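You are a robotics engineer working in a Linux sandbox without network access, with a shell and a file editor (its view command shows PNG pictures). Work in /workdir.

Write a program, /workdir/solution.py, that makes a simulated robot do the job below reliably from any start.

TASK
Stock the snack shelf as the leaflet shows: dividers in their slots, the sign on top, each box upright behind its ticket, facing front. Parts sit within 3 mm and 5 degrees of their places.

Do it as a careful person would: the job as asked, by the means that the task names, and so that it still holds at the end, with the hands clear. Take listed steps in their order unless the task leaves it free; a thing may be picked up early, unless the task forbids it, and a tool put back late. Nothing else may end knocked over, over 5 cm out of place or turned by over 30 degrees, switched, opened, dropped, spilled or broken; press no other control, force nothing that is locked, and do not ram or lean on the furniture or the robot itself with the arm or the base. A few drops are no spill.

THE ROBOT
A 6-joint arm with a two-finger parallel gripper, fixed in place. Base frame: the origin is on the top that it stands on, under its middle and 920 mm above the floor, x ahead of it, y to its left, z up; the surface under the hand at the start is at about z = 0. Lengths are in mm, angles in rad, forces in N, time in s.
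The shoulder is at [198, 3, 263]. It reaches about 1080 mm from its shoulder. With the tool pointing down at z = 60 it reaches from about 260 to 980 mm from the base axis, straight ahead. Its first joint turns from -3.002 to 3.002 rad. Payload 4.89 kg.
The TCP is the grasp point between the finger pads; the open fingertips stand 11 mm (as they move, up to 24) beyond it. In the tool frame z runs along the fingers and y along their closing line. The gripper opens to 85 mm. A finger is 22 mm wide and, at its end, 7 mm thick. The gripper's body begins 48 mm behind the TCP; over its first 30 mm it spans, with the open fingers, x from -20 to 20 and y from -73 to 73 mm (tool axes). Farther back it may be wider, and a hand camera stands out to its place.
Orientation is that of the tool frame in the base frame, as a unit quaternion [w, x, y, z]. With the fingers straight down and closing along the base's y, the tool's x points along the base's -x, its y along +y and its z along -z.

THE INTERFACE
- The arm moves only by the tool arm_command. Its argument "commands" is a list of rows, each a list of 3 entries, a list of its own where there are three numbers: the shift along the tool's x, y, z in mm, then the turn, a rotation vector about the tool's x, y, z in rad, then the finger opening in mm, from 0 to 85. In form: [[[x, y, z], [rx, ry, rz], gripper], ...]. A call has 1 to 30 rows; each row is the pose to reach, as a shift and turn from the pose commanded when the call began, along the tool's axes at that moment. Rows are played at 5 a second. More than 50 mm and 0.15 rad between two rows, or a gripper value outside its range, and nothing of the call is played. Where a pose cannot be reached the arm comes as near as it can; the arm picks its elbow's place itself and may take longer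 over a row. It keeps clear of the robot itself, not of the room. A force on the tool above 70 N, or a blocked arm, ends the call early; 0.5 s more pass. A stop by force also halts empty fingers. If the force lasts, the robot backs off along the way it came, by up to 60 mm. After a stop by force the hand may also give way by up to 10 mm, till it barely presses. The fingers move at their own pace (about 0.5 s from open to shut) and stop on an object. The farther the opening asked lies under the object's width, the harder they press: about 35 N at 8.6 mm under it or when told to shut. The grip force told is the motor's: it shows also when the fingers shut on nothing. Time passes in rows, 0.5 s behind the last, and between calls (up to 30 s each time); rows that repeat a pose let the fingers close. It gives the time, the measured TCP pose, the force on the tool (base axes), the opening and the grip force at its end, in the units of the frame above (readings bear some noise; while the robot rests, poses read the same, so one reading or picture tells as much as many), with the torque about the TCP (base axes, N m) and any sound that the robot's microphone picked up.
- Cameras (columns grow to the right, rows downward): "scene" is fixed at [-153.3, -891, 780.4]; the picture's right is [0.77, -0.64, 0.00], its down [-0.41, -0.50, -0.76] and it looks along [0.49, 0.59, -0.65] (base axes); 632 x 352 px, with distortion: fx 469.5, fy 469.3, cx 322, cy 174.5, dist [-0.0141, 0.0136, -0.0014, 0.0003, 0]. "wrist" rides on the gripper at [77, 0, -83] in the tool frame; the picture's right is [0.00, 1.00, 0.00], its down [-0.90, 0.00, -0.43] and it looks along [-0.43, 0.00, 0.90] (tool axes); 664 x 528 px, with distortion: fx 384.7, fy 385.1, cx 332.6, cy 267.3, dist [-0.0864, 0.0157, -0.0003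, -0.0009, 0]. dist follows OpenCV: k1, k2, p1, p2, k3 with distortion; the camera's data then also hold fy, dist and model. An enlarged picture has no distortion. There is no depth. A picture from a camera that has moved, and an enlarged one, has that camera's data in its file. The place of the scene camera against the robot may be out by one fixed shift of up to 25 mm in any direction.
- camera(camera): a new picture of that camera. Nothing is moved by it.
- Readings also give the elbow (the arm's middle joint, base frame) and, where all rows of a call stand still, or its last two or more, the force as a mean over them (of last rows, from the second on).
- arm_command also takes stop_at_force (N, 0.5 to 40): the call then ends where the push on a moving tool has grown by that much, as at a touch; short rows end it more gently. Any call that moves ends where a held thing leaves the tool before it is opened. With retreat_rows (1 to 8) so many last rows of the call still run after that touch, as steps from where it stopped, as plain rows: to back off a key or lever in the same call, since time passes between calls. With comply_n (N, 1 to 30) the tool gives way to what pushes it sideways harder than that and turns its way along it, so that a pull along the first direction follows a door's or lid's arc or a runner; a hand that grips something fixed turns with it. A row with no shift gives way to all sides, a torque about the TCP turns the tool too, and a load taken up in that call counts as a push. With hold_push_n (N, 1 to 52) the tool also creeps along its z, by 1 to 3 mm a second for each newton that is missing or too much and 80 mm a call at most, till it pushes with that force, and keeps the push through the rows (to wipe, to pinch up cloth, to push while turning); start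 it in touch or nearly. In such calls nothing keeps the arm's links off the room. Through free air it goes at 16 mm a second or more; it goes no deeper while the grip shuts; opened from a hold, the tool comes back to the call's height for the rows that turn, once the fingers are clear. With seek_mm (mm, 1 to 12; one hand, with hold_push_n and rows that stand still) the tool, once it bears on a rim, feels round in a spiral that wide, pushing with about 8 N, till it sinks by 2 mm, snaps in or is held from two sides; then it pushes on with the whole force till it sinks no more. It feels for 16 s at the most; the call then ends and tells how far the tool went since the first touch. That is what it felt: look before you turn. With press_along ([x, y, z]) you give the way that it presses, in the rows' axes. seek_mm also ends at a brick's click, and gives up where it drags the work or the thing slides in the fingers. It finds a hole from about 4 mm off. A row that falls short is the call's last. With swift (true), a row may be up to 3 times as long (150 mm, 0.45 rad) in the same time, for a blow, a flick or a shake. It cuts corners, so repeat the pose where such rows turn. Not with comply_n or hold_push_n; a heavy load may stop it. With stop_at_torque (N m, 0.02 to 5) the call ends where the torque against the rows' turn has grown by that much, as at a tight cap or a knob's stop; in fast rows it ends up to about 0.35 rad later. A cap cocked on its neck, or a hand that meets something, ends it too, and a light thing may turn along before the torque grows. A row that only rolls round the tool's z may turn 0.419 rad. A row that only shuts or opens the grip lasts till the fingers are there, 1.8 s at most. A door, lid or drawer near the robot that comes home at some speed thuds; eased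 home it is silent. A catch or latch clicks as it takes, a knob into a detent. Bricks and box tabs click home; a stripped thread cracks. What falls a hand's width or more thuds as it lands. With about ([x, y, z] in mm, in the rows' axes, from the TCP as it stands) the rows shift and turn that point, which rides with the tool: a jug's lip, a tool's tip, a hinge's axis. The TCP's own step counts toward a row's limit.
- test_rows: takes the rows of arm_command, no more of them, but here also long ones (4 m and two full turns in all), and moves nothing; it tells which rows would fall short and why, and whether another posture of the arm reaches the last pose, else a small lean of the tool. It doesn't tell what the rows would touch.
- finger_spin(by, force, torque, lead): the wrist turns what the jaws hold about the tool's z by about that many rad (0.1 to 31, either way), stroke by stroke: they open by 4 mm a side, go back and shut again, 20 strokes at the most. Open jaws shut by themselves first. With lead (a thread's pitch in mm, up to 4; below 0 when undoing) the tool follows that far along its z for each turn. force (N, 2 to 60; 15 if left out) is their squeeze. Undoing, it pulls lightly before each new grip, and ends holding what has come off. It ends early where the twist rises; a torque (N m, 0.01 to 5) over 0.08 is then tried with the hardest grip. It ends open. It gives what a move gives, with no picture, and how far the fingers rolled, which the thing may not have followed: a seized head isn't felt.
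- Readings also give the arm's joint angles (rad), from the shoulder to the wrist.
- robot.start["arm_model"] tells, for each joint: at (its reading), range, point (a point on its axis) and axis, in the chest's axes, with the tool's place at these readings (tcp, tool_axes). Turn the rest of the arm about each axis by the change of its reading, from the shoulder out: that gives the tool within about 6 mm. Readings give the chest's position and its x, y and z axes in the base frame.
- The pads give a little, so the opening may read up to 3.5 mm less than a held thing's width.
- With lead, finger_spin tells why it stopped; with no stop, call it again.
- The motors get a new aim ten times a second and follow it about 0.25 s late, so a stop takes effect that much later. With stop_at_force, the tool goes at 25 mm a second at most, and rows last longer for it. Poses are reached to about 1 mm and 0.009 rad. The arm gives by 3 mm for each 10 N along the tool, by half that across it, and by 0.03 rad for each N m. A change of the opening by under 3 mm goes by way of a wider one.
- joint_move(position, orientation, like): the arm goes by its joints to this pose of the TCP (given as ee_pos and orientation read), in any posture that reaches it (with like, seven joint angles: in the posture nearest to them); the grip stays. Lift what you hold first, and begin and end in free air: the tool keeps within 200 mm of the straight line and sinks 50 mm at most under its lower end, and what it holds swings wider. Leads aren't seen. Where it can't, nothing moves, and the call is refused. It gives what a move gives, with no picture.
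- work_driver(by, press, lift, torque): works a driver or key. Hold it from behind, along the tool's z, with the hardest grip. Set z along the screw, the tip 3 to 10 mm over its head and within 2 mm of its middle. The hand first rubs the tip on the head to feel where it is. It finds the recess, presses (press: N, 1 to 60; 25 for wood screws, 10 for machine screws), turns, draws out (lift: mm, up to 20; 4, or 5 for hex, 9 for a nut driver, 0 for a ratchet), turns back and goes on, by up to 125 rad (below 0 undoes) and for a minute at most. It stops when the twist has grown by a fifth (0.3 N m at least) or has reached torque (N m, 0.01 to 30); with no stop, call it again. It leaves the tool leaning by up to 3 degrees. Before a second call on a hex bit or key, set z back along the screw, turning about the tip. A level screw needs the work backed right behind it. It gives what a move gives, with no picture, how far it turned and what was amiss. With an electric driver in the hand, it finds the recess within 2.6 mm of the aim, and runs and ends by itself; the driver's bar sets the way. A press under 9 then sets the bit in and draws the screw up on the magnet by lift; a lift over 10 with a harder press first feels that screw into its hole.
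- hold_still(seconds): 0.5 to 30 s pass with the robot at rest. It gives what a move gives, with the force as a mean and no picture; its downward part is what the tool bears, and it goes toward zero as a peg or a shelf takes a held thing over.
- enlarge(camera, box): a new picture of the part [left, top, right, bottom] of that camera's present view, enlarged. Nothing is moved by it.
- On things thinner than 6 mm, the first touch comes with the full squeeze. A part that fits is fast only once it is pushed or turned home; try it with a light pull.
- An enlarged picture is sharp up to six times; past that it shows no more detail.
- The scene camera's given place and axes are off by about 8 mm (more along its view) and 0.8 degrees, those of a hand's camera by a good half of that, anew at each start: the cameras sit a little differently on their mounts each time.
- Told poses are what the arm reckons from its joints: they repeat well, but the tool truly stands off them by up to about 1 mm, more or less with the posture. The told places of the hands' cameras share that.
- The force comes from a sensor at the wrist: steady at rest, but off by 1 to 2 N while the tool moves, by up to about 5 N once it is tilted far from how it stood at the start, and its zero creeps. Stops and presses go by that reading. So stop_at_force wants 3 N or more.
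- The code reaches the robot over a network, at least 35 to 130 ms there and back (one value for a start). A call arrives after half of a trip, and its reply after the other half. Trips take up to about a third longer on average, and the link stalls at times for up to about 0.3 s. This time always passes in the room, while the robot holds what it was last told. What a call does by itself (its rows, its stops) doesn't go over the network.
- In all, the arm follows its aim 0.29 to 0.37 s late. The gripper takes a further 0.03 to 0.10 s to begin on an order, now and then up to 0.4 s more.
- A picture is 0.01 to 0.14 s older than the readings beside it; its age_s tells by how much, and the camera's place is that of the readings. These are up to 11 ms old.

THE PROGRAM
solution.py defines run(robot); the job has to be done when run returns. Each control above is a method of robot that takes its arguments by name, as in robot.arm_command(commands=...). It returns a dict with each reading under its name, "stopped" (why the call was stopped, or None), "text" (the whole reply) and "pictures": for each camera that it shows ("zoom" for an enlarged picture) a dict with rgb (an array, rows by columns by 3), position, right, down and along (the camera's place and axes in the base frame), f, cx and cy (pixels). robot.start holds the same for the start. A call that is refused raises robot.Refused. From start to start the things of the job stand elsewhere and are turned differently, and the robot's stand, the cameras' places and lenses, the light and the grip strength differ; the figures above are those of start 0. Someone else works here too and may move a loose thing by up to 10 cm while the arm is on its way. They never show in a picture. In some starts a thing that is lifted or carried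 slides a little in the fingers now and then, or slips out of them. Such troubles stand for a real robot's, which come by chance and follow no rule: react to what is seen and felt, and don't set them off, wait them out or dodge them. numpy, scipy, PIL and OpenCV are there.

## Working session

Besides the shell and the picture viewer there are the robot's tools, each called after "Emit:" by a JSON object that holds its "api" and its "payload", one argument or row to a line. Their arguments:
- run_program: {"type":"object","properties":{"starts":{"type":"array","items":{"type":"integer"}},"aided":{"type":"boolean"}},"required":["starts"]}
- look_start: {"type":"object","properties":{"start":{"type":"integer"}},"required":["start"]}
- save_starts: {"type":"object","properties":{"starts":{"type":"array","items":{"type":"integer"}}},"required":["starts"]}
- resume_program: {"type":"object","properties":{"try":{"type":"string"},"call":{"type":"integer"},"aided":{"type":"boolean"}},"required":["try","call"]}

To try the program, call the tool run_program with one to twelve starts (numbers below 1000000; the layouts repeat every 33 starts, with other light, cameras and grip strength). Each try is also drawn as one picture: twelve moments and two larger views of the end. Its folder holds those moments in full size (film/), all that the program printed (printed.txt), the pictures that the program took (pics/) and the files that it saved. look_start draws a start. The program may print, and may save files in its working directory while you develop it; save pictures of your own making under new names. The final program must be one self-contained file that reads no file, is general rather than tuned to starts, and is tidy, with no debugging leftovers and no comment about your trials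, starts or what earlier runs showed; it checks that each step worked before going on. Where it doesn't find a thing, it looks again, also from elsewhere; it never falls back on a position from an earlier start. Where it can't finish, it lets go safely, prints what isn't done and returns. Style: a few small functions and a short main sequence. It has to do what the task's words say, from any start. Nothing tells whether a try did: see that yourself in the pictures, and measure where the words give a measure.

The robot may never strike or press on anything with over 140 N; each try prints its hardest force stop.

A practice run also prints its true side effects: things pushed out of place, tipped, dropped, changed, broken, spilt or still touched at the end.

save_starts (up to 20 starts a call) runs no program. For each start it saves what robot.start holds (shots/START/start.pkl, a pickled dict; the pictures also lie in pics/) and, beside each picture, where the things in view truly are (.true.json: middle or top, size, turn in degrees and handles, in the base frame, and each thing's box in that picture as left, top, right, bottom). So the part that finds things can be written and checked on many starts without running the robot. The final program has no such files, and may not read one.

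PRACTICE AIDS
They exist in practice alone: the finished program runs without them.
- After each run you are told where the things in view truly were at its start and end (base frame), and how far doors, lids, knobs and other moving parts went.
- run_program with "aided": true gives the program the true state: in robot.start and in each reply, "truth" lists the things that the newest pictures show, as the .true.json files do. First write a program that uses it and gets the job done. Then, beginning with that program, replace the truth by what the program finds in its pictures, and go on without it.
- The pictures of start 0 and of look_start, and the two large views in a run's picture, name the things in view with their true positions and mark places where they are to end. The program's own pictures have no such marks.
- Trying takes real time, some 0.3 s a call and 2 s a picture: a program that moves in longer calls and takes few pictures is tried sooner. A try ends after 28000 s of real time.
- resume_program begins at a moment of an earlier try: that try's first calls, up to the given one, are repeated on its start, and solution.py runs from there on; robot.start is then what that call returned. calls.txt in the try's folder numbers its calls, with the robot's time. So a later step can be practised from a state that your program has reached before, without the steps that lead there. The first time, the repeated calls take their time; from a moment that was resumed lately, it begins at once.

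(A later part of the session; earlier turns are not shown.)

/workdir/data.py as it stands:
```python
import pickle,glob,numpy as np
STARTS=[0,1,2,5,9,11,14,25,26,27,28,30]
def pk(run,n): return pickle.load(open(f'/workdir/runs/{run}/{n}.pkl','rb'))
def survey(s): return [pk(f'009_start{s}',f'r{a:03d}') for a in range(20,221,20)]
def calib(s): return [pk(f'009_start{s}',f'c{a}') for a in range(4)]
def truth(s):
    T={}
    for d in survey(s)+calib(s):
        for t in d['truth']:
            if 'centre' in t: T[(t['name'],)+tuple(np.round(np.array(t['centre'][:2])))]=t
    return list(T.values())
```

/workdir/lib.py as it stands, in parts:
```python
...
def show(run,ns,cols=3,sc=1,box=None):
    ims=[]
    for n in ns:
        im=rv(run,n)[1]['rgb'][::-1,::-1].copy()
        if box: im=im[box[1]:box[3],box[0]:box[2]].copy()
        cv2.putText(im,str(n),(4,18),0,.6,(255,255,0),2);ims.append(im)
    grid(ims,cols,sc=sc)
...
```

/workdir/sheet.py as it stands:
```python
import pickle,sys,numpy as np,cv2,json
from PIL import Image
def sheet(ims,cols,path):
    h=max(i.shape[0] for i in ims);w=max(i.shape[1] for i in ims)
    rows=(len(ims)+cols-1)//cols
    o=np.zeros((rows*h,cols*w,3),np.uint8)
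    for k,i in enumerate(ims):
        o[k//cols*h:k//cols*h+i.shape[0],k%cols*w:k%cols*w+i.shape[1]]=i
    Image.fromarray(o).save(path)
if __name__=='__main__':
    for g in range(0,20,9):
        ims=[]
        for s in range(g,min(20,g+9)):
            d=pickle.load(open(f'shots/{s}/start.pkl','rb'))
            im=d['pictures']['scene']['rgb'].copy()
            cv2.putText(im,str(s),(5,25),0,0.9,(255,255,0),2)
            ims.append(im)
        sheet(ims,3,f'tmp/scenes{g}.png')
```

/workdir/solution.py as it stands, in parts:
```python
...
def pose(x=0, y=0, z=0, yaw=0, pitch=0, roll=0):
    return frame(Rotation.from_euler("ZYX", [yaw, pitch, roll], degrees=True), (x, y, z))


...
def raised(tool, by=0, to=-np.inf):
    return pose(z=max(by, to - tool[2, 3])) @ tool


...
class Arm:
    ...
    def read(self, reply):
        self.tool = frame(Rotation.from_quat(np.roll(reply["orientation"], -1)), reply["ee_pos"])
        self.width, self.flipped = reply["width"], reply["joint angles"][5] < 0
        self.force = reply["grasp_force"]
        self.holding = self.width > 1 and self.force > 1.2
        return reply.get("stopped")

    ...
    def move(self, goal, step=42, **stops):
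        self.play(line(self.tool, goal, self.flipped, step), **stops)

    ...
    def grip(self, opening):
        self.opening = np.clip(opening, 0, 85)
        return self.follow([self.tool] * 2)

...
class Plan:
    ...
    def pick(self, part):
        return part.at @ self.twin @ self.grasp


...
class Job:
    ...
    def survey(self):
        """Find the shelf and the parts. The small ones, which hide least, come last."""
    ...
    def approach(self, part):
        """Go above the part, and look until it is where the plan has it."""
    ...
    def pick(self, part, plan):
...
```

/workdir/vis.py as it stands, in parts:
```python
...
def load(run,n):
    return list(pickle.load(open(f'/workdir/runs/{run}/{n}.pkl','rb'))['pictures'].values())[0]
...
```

```bash
cd /workdir; for r in runs/03[2-9]_* runs/04[0-6]_*; do echo "## $r: $(sed -n '6,$p' $r/solution.py | tr -s ' ' | tr '\n' ';' | cut -c1-260)"; cut -c1-620 $r/printed.txt | head -4; done
```

```text
## runs/032_start32:  out = []; for w in ws:; t = g(44)["clock"]; r = g(w); out.append("%.1f:%.1f/%.1f(%.2f)%s" % (w, r["width"], r["grasp_force"], r["clock"] - t, "L" * bool(r["stopped"]))); print(*out); cyc([23.5] * 8); cyc([28, 28, 27.5, 27, 27, 26.5, 26, 26, 25.5, 25.5]); cyc(
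23.5:24.8/5.6(1.60) 23.5:25.2/3.8(1.60) 23.5:24.8/6.2(1.50) 23.5:25.2/5.1(1.90) 23.5:24.8/5.4(1.60) 23.5:25.2/5.0(1.60) 23.5:25.2/4.3(1.60) 23.5:24.8/5.1(1.70)
28.0:28.1/0.6(1.60) 28.0:28.4/1.0(1.60) 27.5:28.1/1.6(1.50) 27.0:27.2/2.2(1.60) 27.0:27.5/1.4(2.00)L 26.5:27.2/2.2(1.60) 26.0:26.8/2.6(1.60) 26.0:26.5/2.7(1.60) 25.5:26.5/2.4(1.60) 25.5:26.5/3.0(1.50)
24.8:25.9/3.5(1.60) 24.8:25.9/3.2(1.60) 24.8:25.9/3.1(1.60) 24.8:25.9/2.8(1.60) 24.8:25.9/3.3(1.60) 24.8:25.9/3.9(1.60) 24.8:25.9/3.7(1.60) 24.8:25.9/3.4(1.60) 24.8:25.9/2.9(1.60) 24.8:25.9/3.7(1.50)
23.5:25.2/4.6(1.70) 23.5:24.8/5.0(1.60)
## runs/033_start32:  out = []; y = a = 0; t = robot.start["clock"]; for k in range(40):; w = 30 - 3.7 - 3.8 / (28.7 / 11); r = g(w); out.append("[%.1f %.1f] %.1f/%.1f(%.1f)%s" % (y, np.degrees(a), r["width"], r["grasp_force"], r["clock"] - t, "L" * bool(r["stopped"]))); if r["gra
[0.0 0.0] 24.8/0.0(2.0)L
## runs/034_start32:  out = []; y = a = 0; t = robot.start["clock"]; for k in range(80):; w = 23.5 if k < 30 else 24.844; r = g(w); out.append("%.1f/%.1f%s" % (r["width"], r["grasp_force"], "L" * bool(r["stopped"]))); if r["grasp_force"] < 0.7: break; g(60); y = float(-np.sign(y +
24.8/5.1 25.2/3.9 24.8/5.7 25.2/4.5 25.2/4.7 24.8/5.8 25.2/4.8 24.8/5.3 25.2/4.5 25.2/4.0 24.8/5.1 25.2/4.1 24.8/5.7 25.2/4.8 25.2/3.8 24.8/5.4 25.2/5.1 24.8/5.9 25.2/4.8 25.2/4.2 24.8/5.2 25.2/4.6 25.6/5.1 24.8/4.7 25.2/4.4 24.8/5.5 25.2/5.0 25.2/3.6 24.8/5.1 25.2/4.5 25.9/3.2 25.9/3.1 25.9/3.5 25.9/3.4 25.9/3.4 25.9/3.3 25.9/3.6 25.9/3.3 25.9/3.5 25.9/3.4 25.9/3.3 25.9/3.4 25.9/3.5 25.9/3.8 25.9/3.7 25.9/3.1 25.9/3.2 25.9/4.1 25.9/3.6 25.9/3.3 25.9/3.4 25.9/3.4 25.9/3.1 25.9/3.6 25.9/4.0 25.9/3.5 25.9/3.3 25.9/3.8 25.9/3.3 25.9/3.6 25.9/3.8 25.9/3.5 25.9/3.3 25.9/3.3 25.9/3.7 25.9/3.5 25.9/3.4 25.9/3.3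 25.9/3.7
## runs/035_start32:  print(w, show(r), *[show(robot.camera(camera="wrist")) for _ in range(6)]); t = robot.arm_command(commands=[[[-0.6, 0, 0], [0, 0, 0], wide]] * 4)["clock"]; print(r["text"]);
Traceback (most recent call last):
## runs/036_start32:  time.sleep(0.25); g(24.844);
24.844 2.10 24.8 0.0 [0.4, 0.6, -0.9] stopped in row 3:  | 
## runs/037_start32:  g(26.5); g(44); g(24.844);
26.5 1.60 27.2 2.1 [0.8, 0.3, 0.4]  | 44 3.20 43.9 0.1 [0.9, 0.3, -0.6]  | 24.844 4.70 25.9 3.4 [0.8, -0.1, 1.0]  | 
## runs/038_start32:  g(33); g(24.844);
33 1.60 33.1 0.0 [0.7, 0.2, -0.7]  | 24.844 3.50 24.8 0.2 [0.6, 0.0, -1.0] stopped in row 3:  | 
## runs/039_start32:  g(25.5); g(44); g(24.844);
25.5 1.60 26.5 2.9 [0.6, 0.3, 0.6]  | 44 3.20 43.9 0.1 [0.8, 0.3, -0.6]  | 24.844 4.70 25.9 2.8 [0.8, 0.3, 0.4]  | 
## runs/040_start32:  g(24.3); g(44); g(24.844);
24.3 1.60 25.6 3.8 [0.5, 0.3, 0.2]  | 44 3.20 44.5 0.1 [0.7, 0.3, -0.6]  | 24.844 4.70 25.6 4.0 [0.8, 0.1, 1.0]  | 
## runs/041_start32:  robot.arm_command(commands=[[[0,0,-6],[0,0,0],44]]*2); g(24.844);
24.844 2.80 25.6 4.2 [0.7, 0.6, 0.1]  | 
## runs/042_start32:  return r; r = g(24.844, 0.6); print(r["text"]); g(24.844, 0.1); g(24.844, 0.1); for w in (24, 23, 22):; g(44); g(w);
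24.844 1.20 20.9 18.8 [0.8, 0.2, -0.4] [-0.01, 0.11, 0.03]  
clock: 727.1
ee_pos: [366.4, -369.2, 62.8]
orientation: [-0.002, -0.683, 0.731, 0.001]
## runs/043_start32:  for k in range(3):; r = g(w); q = g(w, n=3); out.append("%.1f/%.1f>%.1f/%.1f%s" % (r["width"], r["grasp_force"], q["width"], q["grasp_force"], "L" * bool(r["stopped"] or q["stopped"]))); g(44); r = g(27.2); g(44); print(w, *out, "check %.1f/%.1f" % (r["width"
23 24.8/5.0>24.8/5.4 24.8/6.1>24.8/6.1 25.2/5.2>25.2/5.0 check 27.5/1.6
22 24.5/5.7>24.5/6.5 23.9/6.4>23.9/6.3 23.9/6.4>23.9/6.6 check 25.9/2.1
21 23.2/7.5>23.2/6.5 23.2/6.9>23.2/6.9 23.2/7.1>23.2/6.9 check 27.2/1.3
20 22.3/7.2>22.3/7.3 22.9/7.6>22.9/7.3 22.9/6.9>22.9/7.1 check 27.5/0.5
## runs/044_start32:  for k in range(3):; r = g(w); q = g(w, n=8); out.append("%.1f/%.1f>%.1f/%.1f%s" % (r["width"], r["grasp_force"], q["width"], q["grasp_force"], "L" * bool(r["stopped"] or q["stopped"]))); g(44); r = g(22); g(44); print(w, *out, "check %.1f/%.1f" % (r["width"],
20 22.9/7.4>22.9/7.8 22.9/7.5>22.9/7.1 22.0/8.1>22.0/7.5 check 23.2/4.7
19 21.6/8.0>21.6/8.6 22.0/7.0>22.0/7.7 21.2/8.3>21.2/8.8 check 23.2/3.3
## runs/045_start51: """;from contextlib import suppress;from dataclasses import dataclass, field, replace;from functools import cached_property, lru_cache;from heapq import heappop, heappush;from itertools import groupby, islice, product;;import cv2;import numpy as np;from numpy.
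## runs/046_start32:  out = []; at = np.zeros(6); for k in range(60):; w = 23.5 if k < 1 else 24.844; r = g(w); q = g(w, 2); out.append("%.1f/%.1f" % (r["width"], r["grasp_force"]) + (">%.1f/%.1f" % (q["width"], q["grasp_force"])) * bool(abs(q["width"] - r["width"]) > .1)); if q["
24.8/5.0 25.9/3.2 25.9/3.7 25.9/4.0 25.9/3.4 25.9/3.0 25.9/3.5 25.9/4.4 25.9/3.3 25.9/3.3 25.9/3.3 25.9/3.4 25.9/3.9 25.9/3.5 25.9/3.4 25.9/3.6 25.9/3.8 25.9/3.3 25.9/3.6 25.9/3.1 25.9/3.5 25.9/3.5 25.9/3.0 25.9/3.4 25.9/3.7 25.9/3.3 25.9/3.8 25.9/3.6 25.9/3.2 25.9/3.2 25.9/4.1 25.9/3.7 25.9/3.8 25.9/3.3 25.9/3.1 25.9/3.4 25.9/3.6 25.9/3.0 25.9/3.7 25.9/3.2 25.9/3.6 25.9/3.2 25.9/2.9 25.9/3.7 25.9/3.2 25.9/3.2 25.9/3.0 25.9/3.5 25.9/3.6 25.9/3.5 25.9/3.1 25.9/3.4 25.9/3.5 25.9/3.2 25.9/3.6 25.9/3.0 25.9/3.6 25.9/3.5 25.9/3.4 25.9/3.3 [ 2.159e+00 -1.370e-01 -5.744e+00  5.000e-03 -1.000e-03 -1.100e-02]
```

```bash
cd /workdir; cat runs/042_start32/solution.py; cut -c1-300 runs/042_start32/printed.txt; for s in 20:wafers 48:wafers 48:gummies 58:gummies "58:fig rolls"; do echo "## $s"; sed -n "/^== ${s#*:}/,/SQUEEZE/p" runs/047_start${s%%:*}/log.txt | head -22 | grep "#\|plan\|fit top" | grep -v "view\|test" | tail -7 | cut -c1-130; done
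```

```text
def run(robot):
    t = robot.start["clock"]
    def g(w, x=0.0):
        r = robot.arm_command(commands=[[[x, 0, 0], [0, 0, 0], w]])
        print(w, "%.2f" % (r["clock"] - t), r["width"], r["grasp_force"], r["contact_force"], r["ft_torque"], (r["stopped"] or "")[:18], r.get("sound") or "")
        return r
    r = g(24.844, 0.6); print(r["text"])
    g(24.844, 0.1); g(24.844, 0.1)
    for w in (24, 23, 22):
        g(44); g(w)
24.844 1.20 20.9 18.8 [0.8, 0.2, -0.4] [-0.01, 0.11, 0.03]  
clock: 727.1
ee_pos: [366.4, -369.2, 62.8]
orientation: [-0.002, -0.683, 0.731, 0.001]
contact_force: [0.8, 0.2, -0.4]
ft_torque: [-0.01, 0.11, 0.03]
width: 20.9
grasp_force: 18.8
joint angles: [-1.159, 0.728, 0.0, 1.625, -0.791, -1.574, 0.482]
elbow: [179.8, -256.0, 581.0]
joints allow a turn about the tool's z of: [2.443, -3.491]
chest position: [-0.1, 0.2, 262.9]
chest axes: [[1.0, 0.0, 0.0], [0.0, 1.0, 0.0], [0.0, 0.0, 1.0]]
24.844 2.00 24.8 0.0 [0.3, 0.4, -0.7] [-0.07, 0.01, 0.05] stopped in row 1:  
24.844 3.00 24.8 0.3 [0.6, 0.4, -0.6] [-0.07, 0.04, 0.04]  
44 4.20 43.9 0.1 [0.2, 0.5, -0.8] [-0.09, 0.01, 0.05]  
24 5.40 24.5 0.8 [0.1, 0.2, -0.2] [-0.03, 0.0, 0.03]  
44 6.60 43.9 0.0 [0.3, 0.2, -0.5] [-0.05, 0.03, 0.04]  
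23 7.80 23.6 1.7 [0.7, -0.2, 0.5] [-0.07, 0.07, 0.04]  
44 9.00 44.5 0.1 [0.5, 0.2, -0.6] [-0.07, 0.07, 0.03]  
22 11.10 22.3 0.0 [0.5, -0.3, -1.0] [0.02, 0.05, 0.01] stopped in row 1:  
## 20:wafers
   #264 arm_c n=2 t=434 [371.5, 417.2, 171.0] F [1.2, -0.9, -0.4] w 43.7 0.1  
   #265 arm_c n=17 t=438 [371.0, 417.0, 95.5] F [0.5, -0.6, -0.4] w 43.7 0.1  
   #266 arm_c n=3 t=440 [371.0, 416.8, 95.5] F [-0.3, -0.6, -0.4] w 28.3 0.1 stopped in row 3: the held thing left the tool; the c
   #267 arm_c n=3 t=441 [371.0, 416.8, 95.4] F [-0.1, -0.4, -0.3] w 42.4 0.0  
   #268 arm_c n=3 t=443 [370.9, 416.8, 95.4] F [-0.4, -0.3, -0.1] w 27.3 0.0  
  plan flip False cost 9.5 span 30 lean 9 tilt 0 tip [ -0.   0. -28.] final True at (371.3 417.5 100.4 | -59.9)
   #273 arm_c n=2 t=450 [371.7, 417.2, 170.5] F [-0.1, 0.2, -1.1] w 60.3 0.0  
## 48:wafers
   #270 arm_c n=2 t=476 [381.3, 389.2, 170.5] F [-1.3, 0.1, 0.0] w 43.5 0.1  
   #271 arm_c n=16 t=480 [381.2, 389.3, 95.6] F [-0.9, 0.2, 0.5] w 43.5 0.1  
   #272 arm_c n=3 t=483 [381.2, 389.3, 94.8] F [-1.2, 0.4, -0.4] w 28.5 0.0 stopped in row 3: the held thing left the tool; the co
   #273 arm_c n=3 t=484 [381.3, 389.3, 94.9] F [-1.3, 0.6, -0.2] w 42.3 0.0  
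   #274 arm_c n=3 t=486 [381.3, 389.3, 94.9] F [-1.6, 0.8, 0.0] w 26.4 0.1  
  plan flip False cost 9.6 span 30 lean 9 tilt 0 tip [ -0.   0. -28.] final True at (381.4 389.1 100.3 | -90.2)
   #279 arm_c n=2 t=492 [381.5, 389.3, 170.3] F [-0.9, -0.3, -0.8] w 60.3 0.1  
## 48:gummies
   #372 arm_c n=2 t=659 [315.2, 379.3, 146.3] F [1.6, -0.3, -0.7] w 34.8 0.1  
   #373 arm_c n=18 t=663 [315.0, 379.2, 65.9] F [-0.1, -0.7, 0.0] w 34.8 0.1  
   #374 arm_c n=3 t=665 [315.0, 379.1, 65.7] F [0.1, 0.5, 1.3] w 23.1 3.6 stopped in row 3: the held thing left the tool; the comm
   #375 arm_c n=3 t=667 [315.0, 379.1, 65.7] F [0.5, -0.1, 0.3] w 35.7 0.0  
   #376 arm_c n=3 t=669 [314.7, 379.0, 64.7] F [0.2, 0.1, 0.5] w 20.7 1.4 stopped in row 3: the held thing left the tool; the comm
   #386 arm_c n=25 t=689 [325.5, 104.4, 307.4] F [-1.0, -0.6, -0.1] w 84.9 0.1  
   #387 arm_c n=12 t=692 [337.9, 83.2, 340.4] F [-1.2, -0.8, -1.6] w 85.2 0.0  
## 58:gummies
   #347 arm_c n=25 t=592 [477.9, -35.4, 340.3] F [-0.2, -1.1, 0.2] w 60.0 0.1  
   #348 arm_c n=9 t=595 [368.8, 258.0, 340.7] F [-0.1, -1.1, 0.4] w 60.0 0.1  
   #349 joint n=0 t=601 [368.8, 257.7, 340.5] F [-0.8, 0.0, 0.6] w 60.0 0.1  
## 58:fig rolls
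   #644 arm_c n=2 t=955 [355.1, -494.5, 145.8] F [0.5, -0.6, -0.3] w 60.0 0.1  
     fit top [0.2 0.2 0.4] support 0.94
   #646 arm_c n=2 t=957 [355.7, -496.9, 146.1] F [-0.1, -0.8, -0.4] w 43.9 0.2  
   #647 arm_c n=18 t=962 [355.0, -496.1, 62.1] F [0.3, -0.3, -0.1] w 43.9 0.1  
   #648 arm_c n=3 t=964 [355.0, -496.1, 61.8] F [0.5, -0.4, -0.1] w 23.2 2.6 stopped in row 3: the held thing left the tool; the c
   #649 arm_c n=3 t=965 [355.0, -496.1, 61.8] F [0.3, -0.7, 0.2] w 36.1 0.1  
   #650 arm_c n=3 t=968 [354.9, -496.0, 62.1] F [0.3, -0.4, 0.2] w 21.2 0.8 stopped in row 3: the held thing left the tool; the co
```

```bash
cd /workdir; cat > mkp2.py <<'EOF'
import sys,glob
src=''.join(open(f).read() for f in sorted(glob.glob('src/[a-d]_*.py')))
open('solution.py','w').write(src+'''
import time
LOG=open("log.txt","w")
def say(*a): print(*a,file=LOG,flush=True)
def run(robot):
    job=Job(robot);arm=job.arm
    job.survey()
    P={p.name.split()[0]:p for p in job.parts}
    def at(name,dy=0,dyaw=0,wide=44):
        part=P[name];arm.opening=wide
        if arm.tool[2,3]<140: arm.grip(wide);arm.move(raised(arm.tool,80))
        plan=job.approach(part);grasp=plan.pick(part)@pose(y=dy,yaw=dyaw);arm.opening=wide
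        arm.move(raised(grasp,to=arm.tool[2,3]),15);arm.move(grasp,5,stop_at_force=6);return grasp
    def g(w,n=1,x=0):
        t=time.time()
        r=robot.arm_command(commands=[[[0,0,x],[0,0,0],v] for v in (w if type(w) is list else [w]*n)]);arm.read(r)
        dt=r["clock"]-T[0];T[0]=r["clock"]
        return "%.1f/%.1f(%.1f)%s"%(r["width"],r["grasp_force"],dt,"L"*bool(r["stopped"]))
    def h():
        r=robot.hold_still(seconds=.5);T[0]=r["clock"];return "%.1f/%.1f"%(r["width"],r["grasp_force"])
    T=[0]
'''+''.join('    '+l+'\n' for l in open(sys.argv[1]).read().split('\n')))
EOF
cat > tmp/p1.txt <<'EOF'
at("cheese")
for w in np.arange(29.4,20.5,-.3):
    g(44);say("cheese %.1f"%w,g(w),h(),h())
at("cocoa")
for w in np.arange(29,22,-.5):
    g(44);say("cocoa %.1f"%w,g(w),h(),h())
for s in (85,70,55,44,38,34):
    g(s);say("timed from",s,g(25.8,x=-2.5),h(),h());g(s);g(s,x=2.5)
g(44);say("shut",g(0),h())
g(44)
EOF
python3 mkp2.py tmp/p1.txt; python3 -m py_compile solution.py
```

```text
(no output)
```

Emit:
{"api": "run_program", "payload": {
  "starts": [20,58]
}}

```text
start 20: the program ran to its end; ended at 349 s after 270 calls; force stops 0; side effects: snack cocoa broken; picture: runs/048_start20/film.png
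truly, at the start (base frame, mm): stepped snack shelf middle [350.0, -32.0, 56.0], turned -88.0 degrees; gummy box middle [310.0, 428.0, 34.0], turned -98.0 degrees; shelf divider middle [297.0, 355.0, 30.0], turned -100.0 degrees; mint box middle [359.0, 292.0, 39.0], turned -99.0 degrees; shelf divider middle [292.0, 325.0, 30.0], turned -100.0 degrees; toffee box middle [416.0, 292.0, 37.0], turned -98.0 degrees; shelf divider middle [287.0, -407.0, 30.0], turned -94.0 degrees; fig roll box middle [362.0, -361.0, 41.0], turned -97.0 degrees; shelf divider middle [289.0, -377.0, 30.0], turned -94.0 degrees; almond box middle [354.0, -475.0, 38.0], turned -93.0 degrees; pretzel box middle [450.0, 392.0, 54.0], turned -101.0 degrees; shelf divider middle [287.0, 296.0, 30.0], turned -100.0 degrees; wafer box middle [372.0, 417.0, 52.0], turned -60.0 degrees; shelf divider middle [282.0, 266.0, 30.0], turned -100.0 degrees; cocoa box middle [426.0, -480.0, 56.0], turned -92.0 degrees; shelf divider middle [291.0, -347.0, 30.0], turned -94.0 degrees
truly, at the end (base frame, mm): stepped snack shelf middle [350.0, -32.0, 56.0], turned -88.0 degrees; shelf divider middle [287.0, -407.0, 30.0], turned -94.0 degrees; fig roll box middle [362.0, -361.0, 41.0], turned -97.0 degrees; shelf divider middle [289.0, -377.0, 30.0], turned -94.0 degrees; almond box middle [354.0, -475.0, 38.0], turned -93.0 degrees; pretzel box middle [450.0, 392.0, 54.0], turned -101.0 degrees; cocoa box middle [425.0, -480.0, 56.0], turned -92.0 degrees; shelf divider middle [291.0, -347.0, 30.0], turned -94.0 degrees; oat box middle [281.0, -481.0, 50.0], turned -92.0 degrees; shelf divider middle [293.0, -317.0, 30.0], turned -94.0 degrees; cheese bite box middle [434.0, -366.0, 54.0], turned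 -96.0 degrees; header sign middle [499.0, 325.0, 77.0], turned -100.0 degrees; stock tray middle [353.0, -418.0, 8.0], turned -94.0 degrees; snack shelf leaflet middle [585.0, -397.0, 133.0], turned -90.0 degrees; shortbread box middle [183.0, -525.0, 38.0], turned -87.0 degrees; sponge middle [170.0, -345.0, 16.0]

start 58: the program ran to its end; ended at 364 s after 271 calls; force stops 0; side effects: snack cocoa broken; picture: runs/048_start58/film.png
truly, at the start (base frame, mm): stepped snack shelf middle [322.0, -167.0, 56.0], turned -89.0 degrees; gummy box middle [299.0, 257.0, 34.0], turned -148.0 degrees; shelf divider middle [302.0, 206.0, 30.0], turned -96.0 degrees; mint box middle [368.0, 147.0, 39.0], turned -95.0 degrees; shelf divider middle [299.0, 176.0, 30.0], turned -96.0 degrees; toffee box middle [440.0, 140.0, 37.0], turned -94.0 degrees; shelf divider middle [282.0, -542.0, 30.0], turned -92.0 degrees; fig roll box middle [356.0, -494.0, 41.0], turned -95.0 degrees; shelf divider middle [283.0, -512.0, 30.0], turned -92.0 degrees; almond box middle [351.0, -608.0, 38.0], turned -91.0 degrees; pretzel box middle [466.0, 234.0, 54.0], turned -104.0 degrees; shelf divider middle [296.0, 146.0, 30.0], turned -96.0 degrees; wafer box middle [380.0, 261.0, 52.0], turned -99.0 degrees; shelf divider middle [292.0, 116.0, 30.0], turned -96.0 degrees; cocoa box middle [423.0, -611.0, 56.0], turned -90.0 degrees; shelf divider middle [284.0, -482.0, 30.0], turned -92.0 degrees
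truly, at the end (base frame, mm): stepped snack shelf middle [322.0, -167.0, 56.0], turned -89.0 degrees; gummy box middle [299.0, 257.0, 34.0], turned -148.0 degrees; shelf divider middle [302.0, 206.0, 30.0], turned -96.0 degrees; mint box middle [368.0, 147.0, 39.0], turned -95.0 degrees; shelf divider middle [299.0, 176.0, 30.0], turned -96.0 degrees; toffee box middle [440.0, 140.0, 37.0], turned -94.0 degrees; shelf divider middle [282.0, -542.0, 30.0], turned -92.0 degrees; fig roll box middle [356.0, -494.0, 41.0], turned -95.0 degrees; shelf divider middle [283.0, -512.0, 30.0], turned -92.0 degrees; almond box middle [351.0, -608.0, 38.0], turned -91.0 degrees; pretzel box middle [466.0, 234.0, 54.0], turned -104.0 degrees; shelf divider middle [296.0, 146.0, 30.0], turned -96.0 degrees; wafer box middle [380.0, 261.0, 52.0], turned -99.0 degrees; shelf divider middle [292.0, 116.0, 30.0], turned -96.0 degrees; cocoa box middle [423.0, -611.0, 56.0], turned -91.0 degrees; shelf divider middle [284.0, -482.0, 30.0], turned -92.0 degrees
```

```bash
cd /workdir; paste runs/048_start20/log.txt runs/048_start58/log.txt | column -t -s$'\t'
```

```text
bash: column: command not found
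```

```bash
cd /workdir; paste runs/048_start20/log.txt <(sed 's/^[a-z ]*[0-9.]* //' runs/048_start58/log.txt) | expand -t 52
```

```text
cheese 29.4 29.9/3.0(1.2) 29.9/2.6 29.9/2.6         29.9/1.4(1.1) 29.9/1.7 29.9/1.4
cheese 29.1 29.9/3.6(1.2) 29.9/3.6 29.9/4.1         29.9/2.7(1.2) 29.9/2.3 29.9/2.3
cheese 28.8 29.9/3.6(1.1) 29.9/4.0 29.9/3.9         29.9/2.0(1.1) 29.9/2.5 29.9/2.1
cheese 28.5 29.9/5.7(2.0) 29.9/5.2 29.9/5.3         29.9/4.4(2.0) 29.9/4.3 29.9/4.7
cheese 28.2 29.6/8.6(2.0) 29.6/8.4 29.6/8.4         29.7/5.8(1.3) 29.7/6.0 29.7/5.8
cheese 27.9 29.6/11.1(1.4) 29.6/10.4 29.6/11.0      29.7/6.3(1.1) 29.7/6.0 29.7/6.4
cheese 27.6 29.6/9.2(1.2) 29.6/8.3 29.6/8.9         29.7/6.9(1.1) 29.7/6.2 29.7/6.5
cheese 27.3 29.6/11.2(1.5) 29.6/11.0 29.6/11.5      29.7/7.9(1.3) 29.7/8.6 29.7/7.8
cheese 27.0 29.6/11.8(1.2) 29.6/11.8 29.6/11.3      29.7/8.4(1.4) 29.7/7.9 29.7/8.3
cheese 26.7 29.6/14.1(1.4) 29.6/15.4 29.6/14.2      29.7/11.0(1.2) 29.7/10.8 29.7/11.3
cheese 26.4 29.6/14.9(1.2) 29.6/14.8 29.6/14.8      29.7/10.2(1.2) 29.7/10.7 29.7/10.5
cheese 26.1 29.6/19.0(1.2) 29.6/19.8 29.6/18.8      29.7/12.7(1.8) 29.7/12.3 29.7/12.9
cheese 25.8 29.6/19.2(1.2) 29.6/19.0 29.6/19.5      29.7/13.2(1.6) 29.7/12.7 29.7/13.2
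cheese 25.5 29.6/22.4(1.4) 29.6/22.2 29.6/22.4      29.7/13.4(1.2) 29.7/13.4 29.7/12.9
cheese 25.2 29.6/23.1(1.2) 29.6/23.4 29.6/22.9      29.7/15.4(1.2) 29.7/15.3 29.7/15.4
cheese 24.9 29.6/23.5(1.1) 29.6/23.5 29.6/23.3      29.7/14.0(2.1) 29.7/13.8 29.7/14.0
cheese 24.6 29.6/26.7(1.1) 29.6/26.7 29.6/26.6      29.7/16.5(1.4) 29.7/16.8 29.7/17.2
cheese 24.3 29.6/27.9(1.1) 29.6/26.9 29.6/27.0      29.7/17.9(1.2) 29.7/17.7 29.7/17.8
cheese 24.0 29.6/31.9(1.2) 29.6/30.9 29.6/31.0      29.7/22.4(1.9) 29.7/21.7 29.7/22.1
cheese 23.7 29.6/31.7(1.1) 29.6/31.5 29.6/31.6      29.7/21.5(1.8) 29.7/21.7 29.7/21.5
cheese 23.4 29.6/35.1(1.1) 29.6/35.4 29.6/35.1      29.7/21.9(1.8) 29.7/22.0 29.7/21.6
cheese 23.1 29.6/38.8(1.8) 29.6/38.9 29.6/38.8      29.7/22.2(1.9) 29.7/22.1 29.7/22.1
cheese 22.8 29.6/39.3(1.8) 29.6/39.6 29.6/39.8      29.7/21.6(1.9) 29.7/22.5 29.7/22.0
cheese 22.5 29.6/39.3(1.8) 29.6/39.7 29.6/39.7      29.7/22.1(1.1) 29.7/21.8 29.7/22.2
cheese 22.2 29.6/39.3(1.9) 29.6/39.3 29.6/39.5      29.7/22.0(1.1) 29.7/21.9 29.7/22.1
cheese 21.9 29.6/39.7(1.2) 29.6/39.6 29.6/39.3      29.7/22.0(1.8) 29.7/22.2 29.7/22.3
cheese 21.6 29.6/39.5(1.9) 29.6/40.2 29.6/39.9      29.7/22.2(1.8) 29.7/21.9 29.7/22.5
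cheese 21.3 29.6/39.8(1.9) 29.6/40.0 29.6/40.0      29.7/22.3(1.9) 29.7/22.8 29.7/22.7
cheese 21.0 29.6/40.4(1.8) 29.6/39.5 29.6/39.8      29.7/18.0(1.2) 29.7/18.9 29.7/18.1
cheese 20.7 29.6/32.9(1.2) 29.6/32.6 29.6/33.0      29.7/22.1(1.8) 29.7/22.7 29.7/22.9
cocoa 29.0 29.6/0.6(1.2) 29.6/0.4 29.6/1.6          29.7/1.1(1.2) 29.7/1.7 29.7/1.4
cocoa 28.5 30.7/0.1(1.8)L 28.3/0.1 28.3/0.0         28.8/1.2(1.8)L 28.8/1.2 28.8/1.1
cocoa 28.0 28.3/0.1(1.2) 28.3/0.0 28.3/0.0          28.8/1.5(1.2) 28.8/2.2 28.8/2.0
cocoa 27.5 27.6/0.2(1.2) 27.6/0.1 27.6/0.0          28.1/2.0(1.8)L 28.1/1.4 28.1/1.4
cocoa 27.0 27.6/0.2(1.2) 27.6/0.0 27.6/0.1          28.1/1.8(2.0)L 28.1/2.2 28.1/1.5
cocoa 26.5 26.8/1.2(1.2) 26.8/0.7 26.8/0.9          27.6/3.5(2.0) 27.6/3.2 27.6/2.6
cocoa 26.0 26.5/2.6(1.2) 26.5/3.0 26.5/2.2          27.6/4.0(1.2) 27.6/3.8 27.6/4.1
cocoa 25.5 26.5/3.5(1.1) 26.5/2.8 26.5/3.0          27.1/6.8(1.1) 27.1/6.9 27.1/6.7
cocoa 25.0 24.7/0.1(2.1)L 25.2/0.2 25.2/0.3         27.1/8.2(1.4) 27.1/8.0 27.1/8.0
cocoa 24.5 24.7/2.3(1.2) 24.7/1.6 24.7/1.4          27.1/8.5(2.0) 27.1/9.3 27.1/9.0
cocoa 24.0 24.4/3.5(1.2) 24.4/3.3 24.4/3.5          26.9/10.6(1.2) 26.9/10.3 26.9/10.2
cocoa 23.5 24.4/3.4(1.2) 24.4/3.7 24.4/3.0          26.9/13.4(1.3) 26.9/13.7 26.9/12.5
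cocoa 23.0 23.7/2.7(2.1)L 23.7/2.9 23.7/2.8         26.9/14.6(1.3) 26.9/14.0 26.9/14.1
cocoa 22.5 23.1/3.2(1.2) 23.1/3.3 23.1/3.4          26.9/13.8(1.8) 26.9/13.6 26.9/13.3
timed from 85 26.0/0.0(1.0) 26.0/0.0 26.0/0.0       27.1/5.6(1.7) 27.1/6.0 27.1/5.1
timed from 70 26.5/0.0(1.7) 26.5/0.1 26.5/0.1       27.6/5.2(1.6) 27.6/4.7 27.6/4.5
timed from 55 26.5/0.1(1.7) 26.5/0.0 26.5/0.0       27.1/5.6(1.6) 27.1/5.5 27.1/5.1
timed from 44 26.5/0.0(1.7) 26.5/0.1 26.5/0.1       27.6/5.2(1.0) 27.6/4.4 27.6/4.9
timed from 38 26.5/0.1(1.0) 26.5/0.0 26.5/0.1       27.6/4.8(1.6) 27.6/4.7 27.6/5.5
timed from 34 26.5/0.0(1.7) 26.5/0.1 26.5/0.1       27.1/5.0(1.7) 27.1/5.3 27.1/5.3
shut 19.2/40.7(1.3) 18.7/41.0                       25.3/23.2(1.6) 25.3/23.1
```

```bash
cd /workdir; sed -n 44,62p runs/048_start20/calls.txt | tr '\n' ';'; cat > solution.py <<'EOF'
import time
LOG=open("log.txt","w")
def say(*a): print(*a,file=LOG,flush=True)
def run(robot):
    T=[0]
    def fmt(r): return "%.2f:%.1f/%.1f%s"%(r["clock"]-T[0],r["width"],r["grasp_force"],"L"*bool(r["stopped"]))
    def g(rows,**k): return robot.arm_command(commands=[[[0,0,z],[0,0,0],w] for z,w in rows],**k)
    def h(): return fmt(robot.hold_still(seconds=.5))
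    for w in (28.5,28.3):
      for k in range(4):
        T[0]=g([(0,44)])["clock"];say(w,"plain",fmt(g([(0,w)])),h(),h())
      for n in (1,2,3,4,5):
        g([(0,44)]);T[0]=g([(-10,44)])["clock"];say(w,"moving",n,fmt(g([(10,w)]*n)),h(),h())
      for n in (1,2):
        T[0]=g([(0,44)])["clock"];say(w,"swift",n,fmt(g([(0,w)]*n,swift=True)),h(),h())
      T[0]=g([(0,44)])["clock"];say(w,"stopat",fmt(g([(0,w)],stop_at_force=20)),h(),h())
    r=g([(0,44)]);r=g([(0,28.5)]);say(r["text"]);say(list(r))
    say(robot.test_rows(commands=[[[0,0,0],[0,0,0],28.5]]))
EOF
```

```text
44 76.4 s camera;45 78.2 s arm_command;46 82.1 s arm_command;47 83.1 s arm_command;48 84.3 s arm_command;49 85.4 s hold_still;50 86.5 s hold_still;51 87.6 s arm_command;52 88.8 s arm_command;53 89.9 s hold_still;54 91.0 s hold_still;55 92.2 s arm_command;56 93.3 s arm_command;57 94.4 s hold_still;58 95.5 s hold_still;59 96.7 s arm_command;60 98.7 s arm_command;61 99.8 s hold_still;62 100.9 s hold_still;
```

Emit:
{"api": "resume_program", "payload": {
  "try": "048_start20",
  "call": 47
}}

```text
start 20: the program ran to its end; ended at 224 s after 109 calls; force stops 0; side effects: snack cheese is still touched; picture: runs/049_start20/film.png
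truly, at the start (base frame, mm): stepped snack shelf middle [350.0, -32.0, 56.0], turned -88.0 degrees; gummy box middle [310.0, 428.0, 34.0], turned -98.0 degrees; shelf divider middle [297.0, 355.0, 30.0], turned -100.0 degrees; mint box middle [359.0, 292.0, 39.0], turned -99.0 degrees; shelf divider middle [292.0, 325.0, 30.0], turned -100.0 degrees; toffee box middle [416.0, 292.0, 37.0], turned -98.0 degrees; shelf divider middle [287.0, -407.0, 30.0], turned -94.0 degrees; fig roll box middle [362.0, -361.0, 41.0], turned -97.0 degrees; shelf divider middle [289.0, -377.0, 30.0], turned -94.0 degrees; almond box middle [354.0, -475.0, 38.0], turned -93.0 degrees; pretzel box middle [450.0, 392.0, 54.0], turned -101.0 degrees; shelf divider middle [287.0, 296.0, 30.0], turned -100.0 degrees; wafer box middle [372.0, 417.0, 52.0], turned -60.0 degrees; shelf divider middle [282.0, 266.0, 30.0], turned -100.0 degrees; cocoa box middle [426.0, -480.0, 56.0], turned -92.0 degrees; shelf divider middle [291.0, -347.0, 30.0], turned -94.0 degrees
truly, at the end (base frame, mm): stepped snack shelf middle [350.0, -32.0, 56.0], turned -88.0 degrees; shelf divider middle [287.0, -407.0, 30.0], turned -94.0 degrees; fig roll box middle [362.0, -361.0, 41.0], turned -97.0 degrees; shelf divider middle [289.0, -377.0, 30.0], turned -94.0 degrees; almond box middle [354.0, -475.0, 38.0], turned -93.0 degrees; pretzel box middle [450.0, 392.0, 54.0], turned -101.0 degrees; shelf divider middle [282.0, 266.0, 30.0], turned -100.0 degrees; cocoa box middle [426.0, -480.0, 56.0], turned -92.0 degrees; shelf divider middle [291.0, -347.0, 30.0], turned -94.0 degrees; oat box middle [281.0, -481.0, 50.0], turned -92.0 degrees; shelf divider middle [293.0, -317.0, 30.0], turned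 -94.0 degrees; cheese bite box middle [435.0, -366.0, 54.0], turned -95.0 degrees; header sign middle [499.0, 325.0, 77.0], turned -100.0 degrees; stock tray middle [353.0, -418.0, 8.0], turned -94.0 degrees; snack shelf leaflet middle [585.0, -397.0, 133.0], turned -90.0 degrees; sponge middle [170.0, -345.0, 16.0]
```

```bash
cd /workdir; cut -c1-400 runs/049*/log.txt
```

```text
28.5 plain 1.10:29.9/5.2 2.20:29.9/5.7 3.30:29.9/5.1
28.5 plain 1.10:29.9/4.4 2.20:29.9/4.1 3.30:29.9/3.9
28.5 plain 2.00:29.9/4.7 3.10:29.9/5.2 4.20:29.9/4.9
28.5 plain 1.80:29.6/7.5 2.90:29.6/7.3 4.00:29.6/7.7
28.5 moving 1 1.70:29.9/4.8 2.80:29.9/5.1 3.90:29.9/4.5
28.5 moving 2 1.80:29.6/8.3 2.90:29.6/7.2 4.00:29.6/7.0
28.5 moving 3 1.40:29.9/4.7 2.40:29.9/4.6 3.50:29.9/4.8
28.5 moving 4 2.20:29.6/7.9 3.30:29.6/7.1 4.40:29.6/7.1
28.5 moving 5 1.70:29.9/5.1 2.80:29.9/4.8 3.90:29.9/4.8
28.5 swift 1 2.00:29.9/4.8 3.10:29.9/5.5 4.20:29.9/5.1
28.5 swift 2 2.00:29.9/5.6 3.10:29.9/5.4 4.20:29.9/5.4
28.5 stopat 1.90:29.6/7.4 3.00:29.6/7.6 4.10:29.6/7.9
28.3 plain 1.90:29.9/5.6 3.00:29.9/4.9 4.10:29.9/5.1
28.3 plain 1.90:29.6/9.0 3.00:29.6/8.1 4.10:29.6/8.1
28.3 plain 1.20:29.9/5.7 2.30:29.9/5.2 3.40:29.9/4.8
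28.3 plain 2.10:29.9/5.1 3.20:29.9/5.3 4.30:29.9/5.4
28.3 moving 1 1.60:29.6/7.2 2.70:29.6/6.8 3.80:29.6/6.9
28.3 moving 2 1.80:29.6/7.9 2.90:29.6/7.7 4.00:29.6/7.4
28.3 moving 3 2.10:29.6/8.0 3.20:29.6/7.4 4.30:29.6/8.3
28.3 moving 4 2.30:29.6/8.4 3.40:29.6/8.4 4.50:29.6/8.1
28.3 moving 5 1.80:29.6/7.2 2.90:29.6/7.4 3.90:29.6/6.6
28.3 swift 1 1.90:29.6/8.4 3.00:29.6/8.5 4.00:29.6/8.3
28.3 swift 2 1.40:29.9/5.2 2.50:29.9/5.0 3.60:29.9/5.1
28.3 stopat 2.10:29.9/5.3 3.20:29.9/5.2 4.20:29.9/5.0
clock: 223.5
ee_pos: [434.5, -366.6, 91.7]
orientation: [0.0, -0.674, 0.738, -0.003]
contact_force: [0.2, -0.7, -0.4]
mean force: [0.36, -0.52, -0.06]
ft_torque: [0.06, 0.02, 0.0]
width: 29.9
grasp_force: 5.4
joint angles: [-1.033, 0.424, 0.0, 2.089, 2.519, 1.569, -2.515]
elbow: [155.0, -147.0, 650.0]
joints allow a turn about the tool's z of: [5.411, -0.524]
chest position: [-0.0, 0.1, 262.9]
chest axes: [[1.0, 0.0, 0.0], [0.0, 1.0, 0.0], [0.0, 0.0, 1.0]]
['stopped', 'text', 'clock', 'ee_pos', 'orientation', 'contact_force', 'mean force', 'ft_torque', 'width', 'grasp_force', 'joint angles', 'elbow', "joints allow a turn about the tool's z of", 'chest position', 'chest axes', 'pictures']
{'stopped': None, 'text': 'every row is in reach', 'every row is in reach': '', 'pictures': {}}
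```

```bash
cd /workdir; cat > solution.py <<'EOF'
import time, numpy as np
LOG=open("log.txt","w")
def say(*a): print(*a,file=LOG,flush=True)
def run(robot):
    def g(ws,**k): return robot.arm_command(commands=[[[0,0,0],[0,0,0],float(w)] for w in ws],**k)
    def trial(start,ws,**k):
        t=g([start])["clock"];r=g(ws,**k)
        return "%.1f:%.1f/%.1f%s"%(r["clock"]-t-.2*(len(ws)-1),r["width"],r["grasp_force"],"L"*bool(r["stopped"]))
    for w in (29.2,28.9,28.7,28.1,27.9,27.7,27.4,26,24):
        say(w,*[trial(44,[w]) for _ in range(7)])
    for s in (33,36,60):
        say("from",s,*[trial(s,[28.4]) for _ in range(6)])
    say("comply",*[trial(44,[28.4],comply_n=20) for _ in range(6)])
    say("comply5",*[trial(44,[28.4]*5,comply_n=20) for _ in range(6)])
    say("n10",*[trial(44,[28.4]*10) for _ in range(5)])
    say("ramp1",*[trial(44,[35,34,33,32,31,30,29,28.4]) for _ in range(6)])
    say("ramp3",*[trial(44,[38,35,31.6,28.4]) for _ in range(6)])
    say("wiggle",*[trial(44,[28.4,28.5,28.4,28.5]) for _ in range(6)])
    g([44])
EOF
```

```text
(no output)
```

Emit:
{"api": "resume_program", "payload": {
  "try": "048_start20",
  "call": 47
}}

```text
start 20: the program ran to its end; ended at 431 s after 233 calls; force stops 0; side effects: none; picture: runs/050_start20/film.png
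truly, at the start (base frame, mm): stepped snack shelf middle [350.0, -32.0, 56.0], turned -88.0 degrees; gummy box middle [310.0, 428.0, 34.0], turned -98.0 degrees; shelf divider middle [297.0, 355.0, 30.0], turned -100.0 degrees; mint box middle [359.0, 292.0, 39.0], turned -99.0 degrees; shelf divider middle [292.0, 325.0, 30.0], turned -100.0 degrees; toffee box middle [416.0, 292.0, 37.0], turned -98.0 degrees; shelf divider middle [287.0, -407.0, 30.0], turned -94.0 degrees; fig roll box middle [362.0, -361.0, 41.0], turned -97.0 degrees; shelf divider middle [289.0, -377.0, 30.0], turned -94.0 degrees; almond box middle [354.0, -475.0, 38.0], turned -93.0 degrees; pretzel box middle [450.0, 392.0, 54.0], turned -101.0 degrees; shelf divider middle [287.0, 296.0, 30.0], turned -100.0 degrees; wafer box middle [372.0, 417.0, 52.0], turned -60.0 degrees; shelf divider middle [282.0, 266.0, 30.0], turned -100.0 degrees; cocoa box middle [426.0, -480.0, 56.0], turned -92.0 degrees; shelf divider middle [291.0, -347.0, 30.0], turned -94.0 degrees
truly, at the end (base frame, mm): stepped snack shelf middle [350.0, -32.0, 56.0], turned -88.0 degrees; shelf divider middle [287.0, -407.0, 30.0], turned -94.0 degrees; fig roll box middle [362.0, -361.0, 41.0], turned -97.0 degrees; shelf divider middle [289.0, -377.0, 30.0], turned -94.0 degrees; almond box middle [354.0, -475.0, 38.0], turned -93.0 degrees; pretzel box middle [450.0, 392.0, 54.0], turned -101.0 degrees; shelf divider middle [282.0, 266.0, 30.0], turned -100.0 degrees; cocoa box middle [426.0, -480.0, 56.0], turned -92.0 degrees; shelf divider middle [291.0, -347.0, 30.0], turned -94.0 degrees; oat box middle [282.0, -481.0, 50.0], turned -92.0 degrees; shelf divider middle [294.0, -317.0, 30.0], turned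 -94.0 degrees; cheese bite box middle [434.0, -366.0, 54.0], turned -95.0 degrees; header sign middle [499.0, 325.0, 77.0], turned -100.0 degrees; stock tray middle [353.0, -418.0, 8.0], turned -94.0 degrees; snack shelf leaflet middle [585.0, -397.0, 133.0], turned -90.0 degrees; sponge middle [170.0, -345.0, 16.0]
```

```bash
cd /workdir; cut -c1-400 runs/050*/log.txt
```

```text
29.2 1.1:29.9/2.1 1.2:29.9/0.1 1.2:29.9/3.2 1.1:29.9/0.3 1.2:29.9/2.8 1.1:29.9/0.6 1.1:29.9/3.4
28.9 1.2:29.9/4.3 1.1:29.9/4.2 1.2:29.9/4.3 1.2:29.9/3.9 1.1:29.9/4.0 1.2:29.9/3.7 1.2:29.9/4.0
28.7 1.1:29.9/3.8 1.2:29.9/4.6 1.1:29.9/3.7 1.2:29.9/3.7 1.2:29.9/4.0 1.2:29.9/3.8 1.1:29.9/4.0
28.1 2.0:29.6/8.7 2.1:29.6/8.0 2.1:29.6/9.0 2.1:29.6/8.9 2.0:29.6/8.4 2.0:29.6/8.3 2.1:29.6/8.7
27.9 1.4:29.6/10.9 1.4:29.6/11.7 1.3:29.6/10.9 1.4:29.6/11.0 1.3:29.6/11.1 1.4:29.6/11.0 1.4:29.6/10.7
27.7 1.4:29.6/10.6 1.3:29.6/10.8 1.4:29.6/10.9 1.4:29.6/11.0 1.4:29.6/11.1 1.4:29.6/11.2 1.3:29.6/11.4
27.4 1.2:29.6/11.5 1.2:29.6/11.7 1.1:29.6/11.8 1.2:29.6/11.5 1.2:29.6/11.4 1.2:29.6/11.5 1.1:29.6/11.9
26 1.2:29.6/19.2 1.6:29.6/19.2 1.1:29.6/19.7 1.2:29.6/19.2 1.1:29.6/19.6 1.2:29.6/19.6 1.2:29.6/19.0
24 1.1:29.6/31.6 1.2:29.6/31.3 1.2:29.6/31.6 1.1:29.6/31.6 1.4:29.6/31.3 1.1:29.6/31.7 1.2:29.6/31.4
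from 33 1.7:29.9/5.2 1.6:29.9/4.5 2.3:29.9/5.3 2.1:29.9/5.6 2.1:29.9/5.8 2.1:29.9/5.4
from 36 2.1:29.9/5.6 2.1:29.9/5.2 2.1:29.9/5.8 2.1:29.9/4.9 2.1:29.9/5.2 2.5:29.9/5.5
from 60 2.5:29.9/5.0 1.9:29.9/5.2 1.8:29.9/4.7 1.8:29.9/5.0 1.8:29.9/5.2 2.1:29.9/4.6
comply 2.1:29.9/5.0 2.1:29.9/5.1 2.1:29.9/5.3 1.8:29.9/5.0 2.0:29.9/5.1 2.0:29.9/4.9
comply5 1.4:29.9/5.4 1.1:29.9/5.0 1.4:29.9/4.9 1.4:29.9/5.7 1.3:29.9/4.7 1.4:29.9/5.3
n10 1.4:29.9/4.5 1.4:29.9/5.4 1.2:29.9/4.8 1.3:29.9/5.2 1.2:29.6/7.2
ramp1 2.3:29.6/8.3 2.2:29.6/8.2 2.2:29.6/8.1 1.8:29.9/4.8 2.4:29.9/4.8 2.2:29.9/5.1
ramp3 2.1:29.9/5.3 1.9:29.9/4.9 2.0:29.9/5.9 1.0:29.9/5.4 1.8:29.9/4.7 1.9:29.9/5.2
wiggle 1.3:29.9/5.5 1.4:29.9/4.9 1.4:29.9/5.2 1.3:29.9/4.9 1.2:29.9/5.1 1.1:29.9/5.2
```

```bash
cd /workdir; python3 - <<'EOF'
import json,glob
for s in (20,25,32,18):
  for f in glob.glob(f'shots/{s}/pics/*.true.json'):
    d=json.load(open(f))
    d=d if isinstance(d,list) else d.get('things',d)
    print(s,[ {k:v for k,v in t.items() if k!='box'} for t in d if 'sponge' in str(t)][:1])
EOF
python3 -c "
from lib import *
import pickle
for f in sorted(glob.glob('runs/047_start20/v*.pkl')):
    t=[t for t in pickle.load(open(f,'rb'))['truth'] or [] if 'sponge' in t['name']]
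    if t: print(f,t);break
show('047_start20',[1,2],2)"
```

```text
20 []
20 []
25 []
25 []
32 []
32 []
18 []
18 []
```

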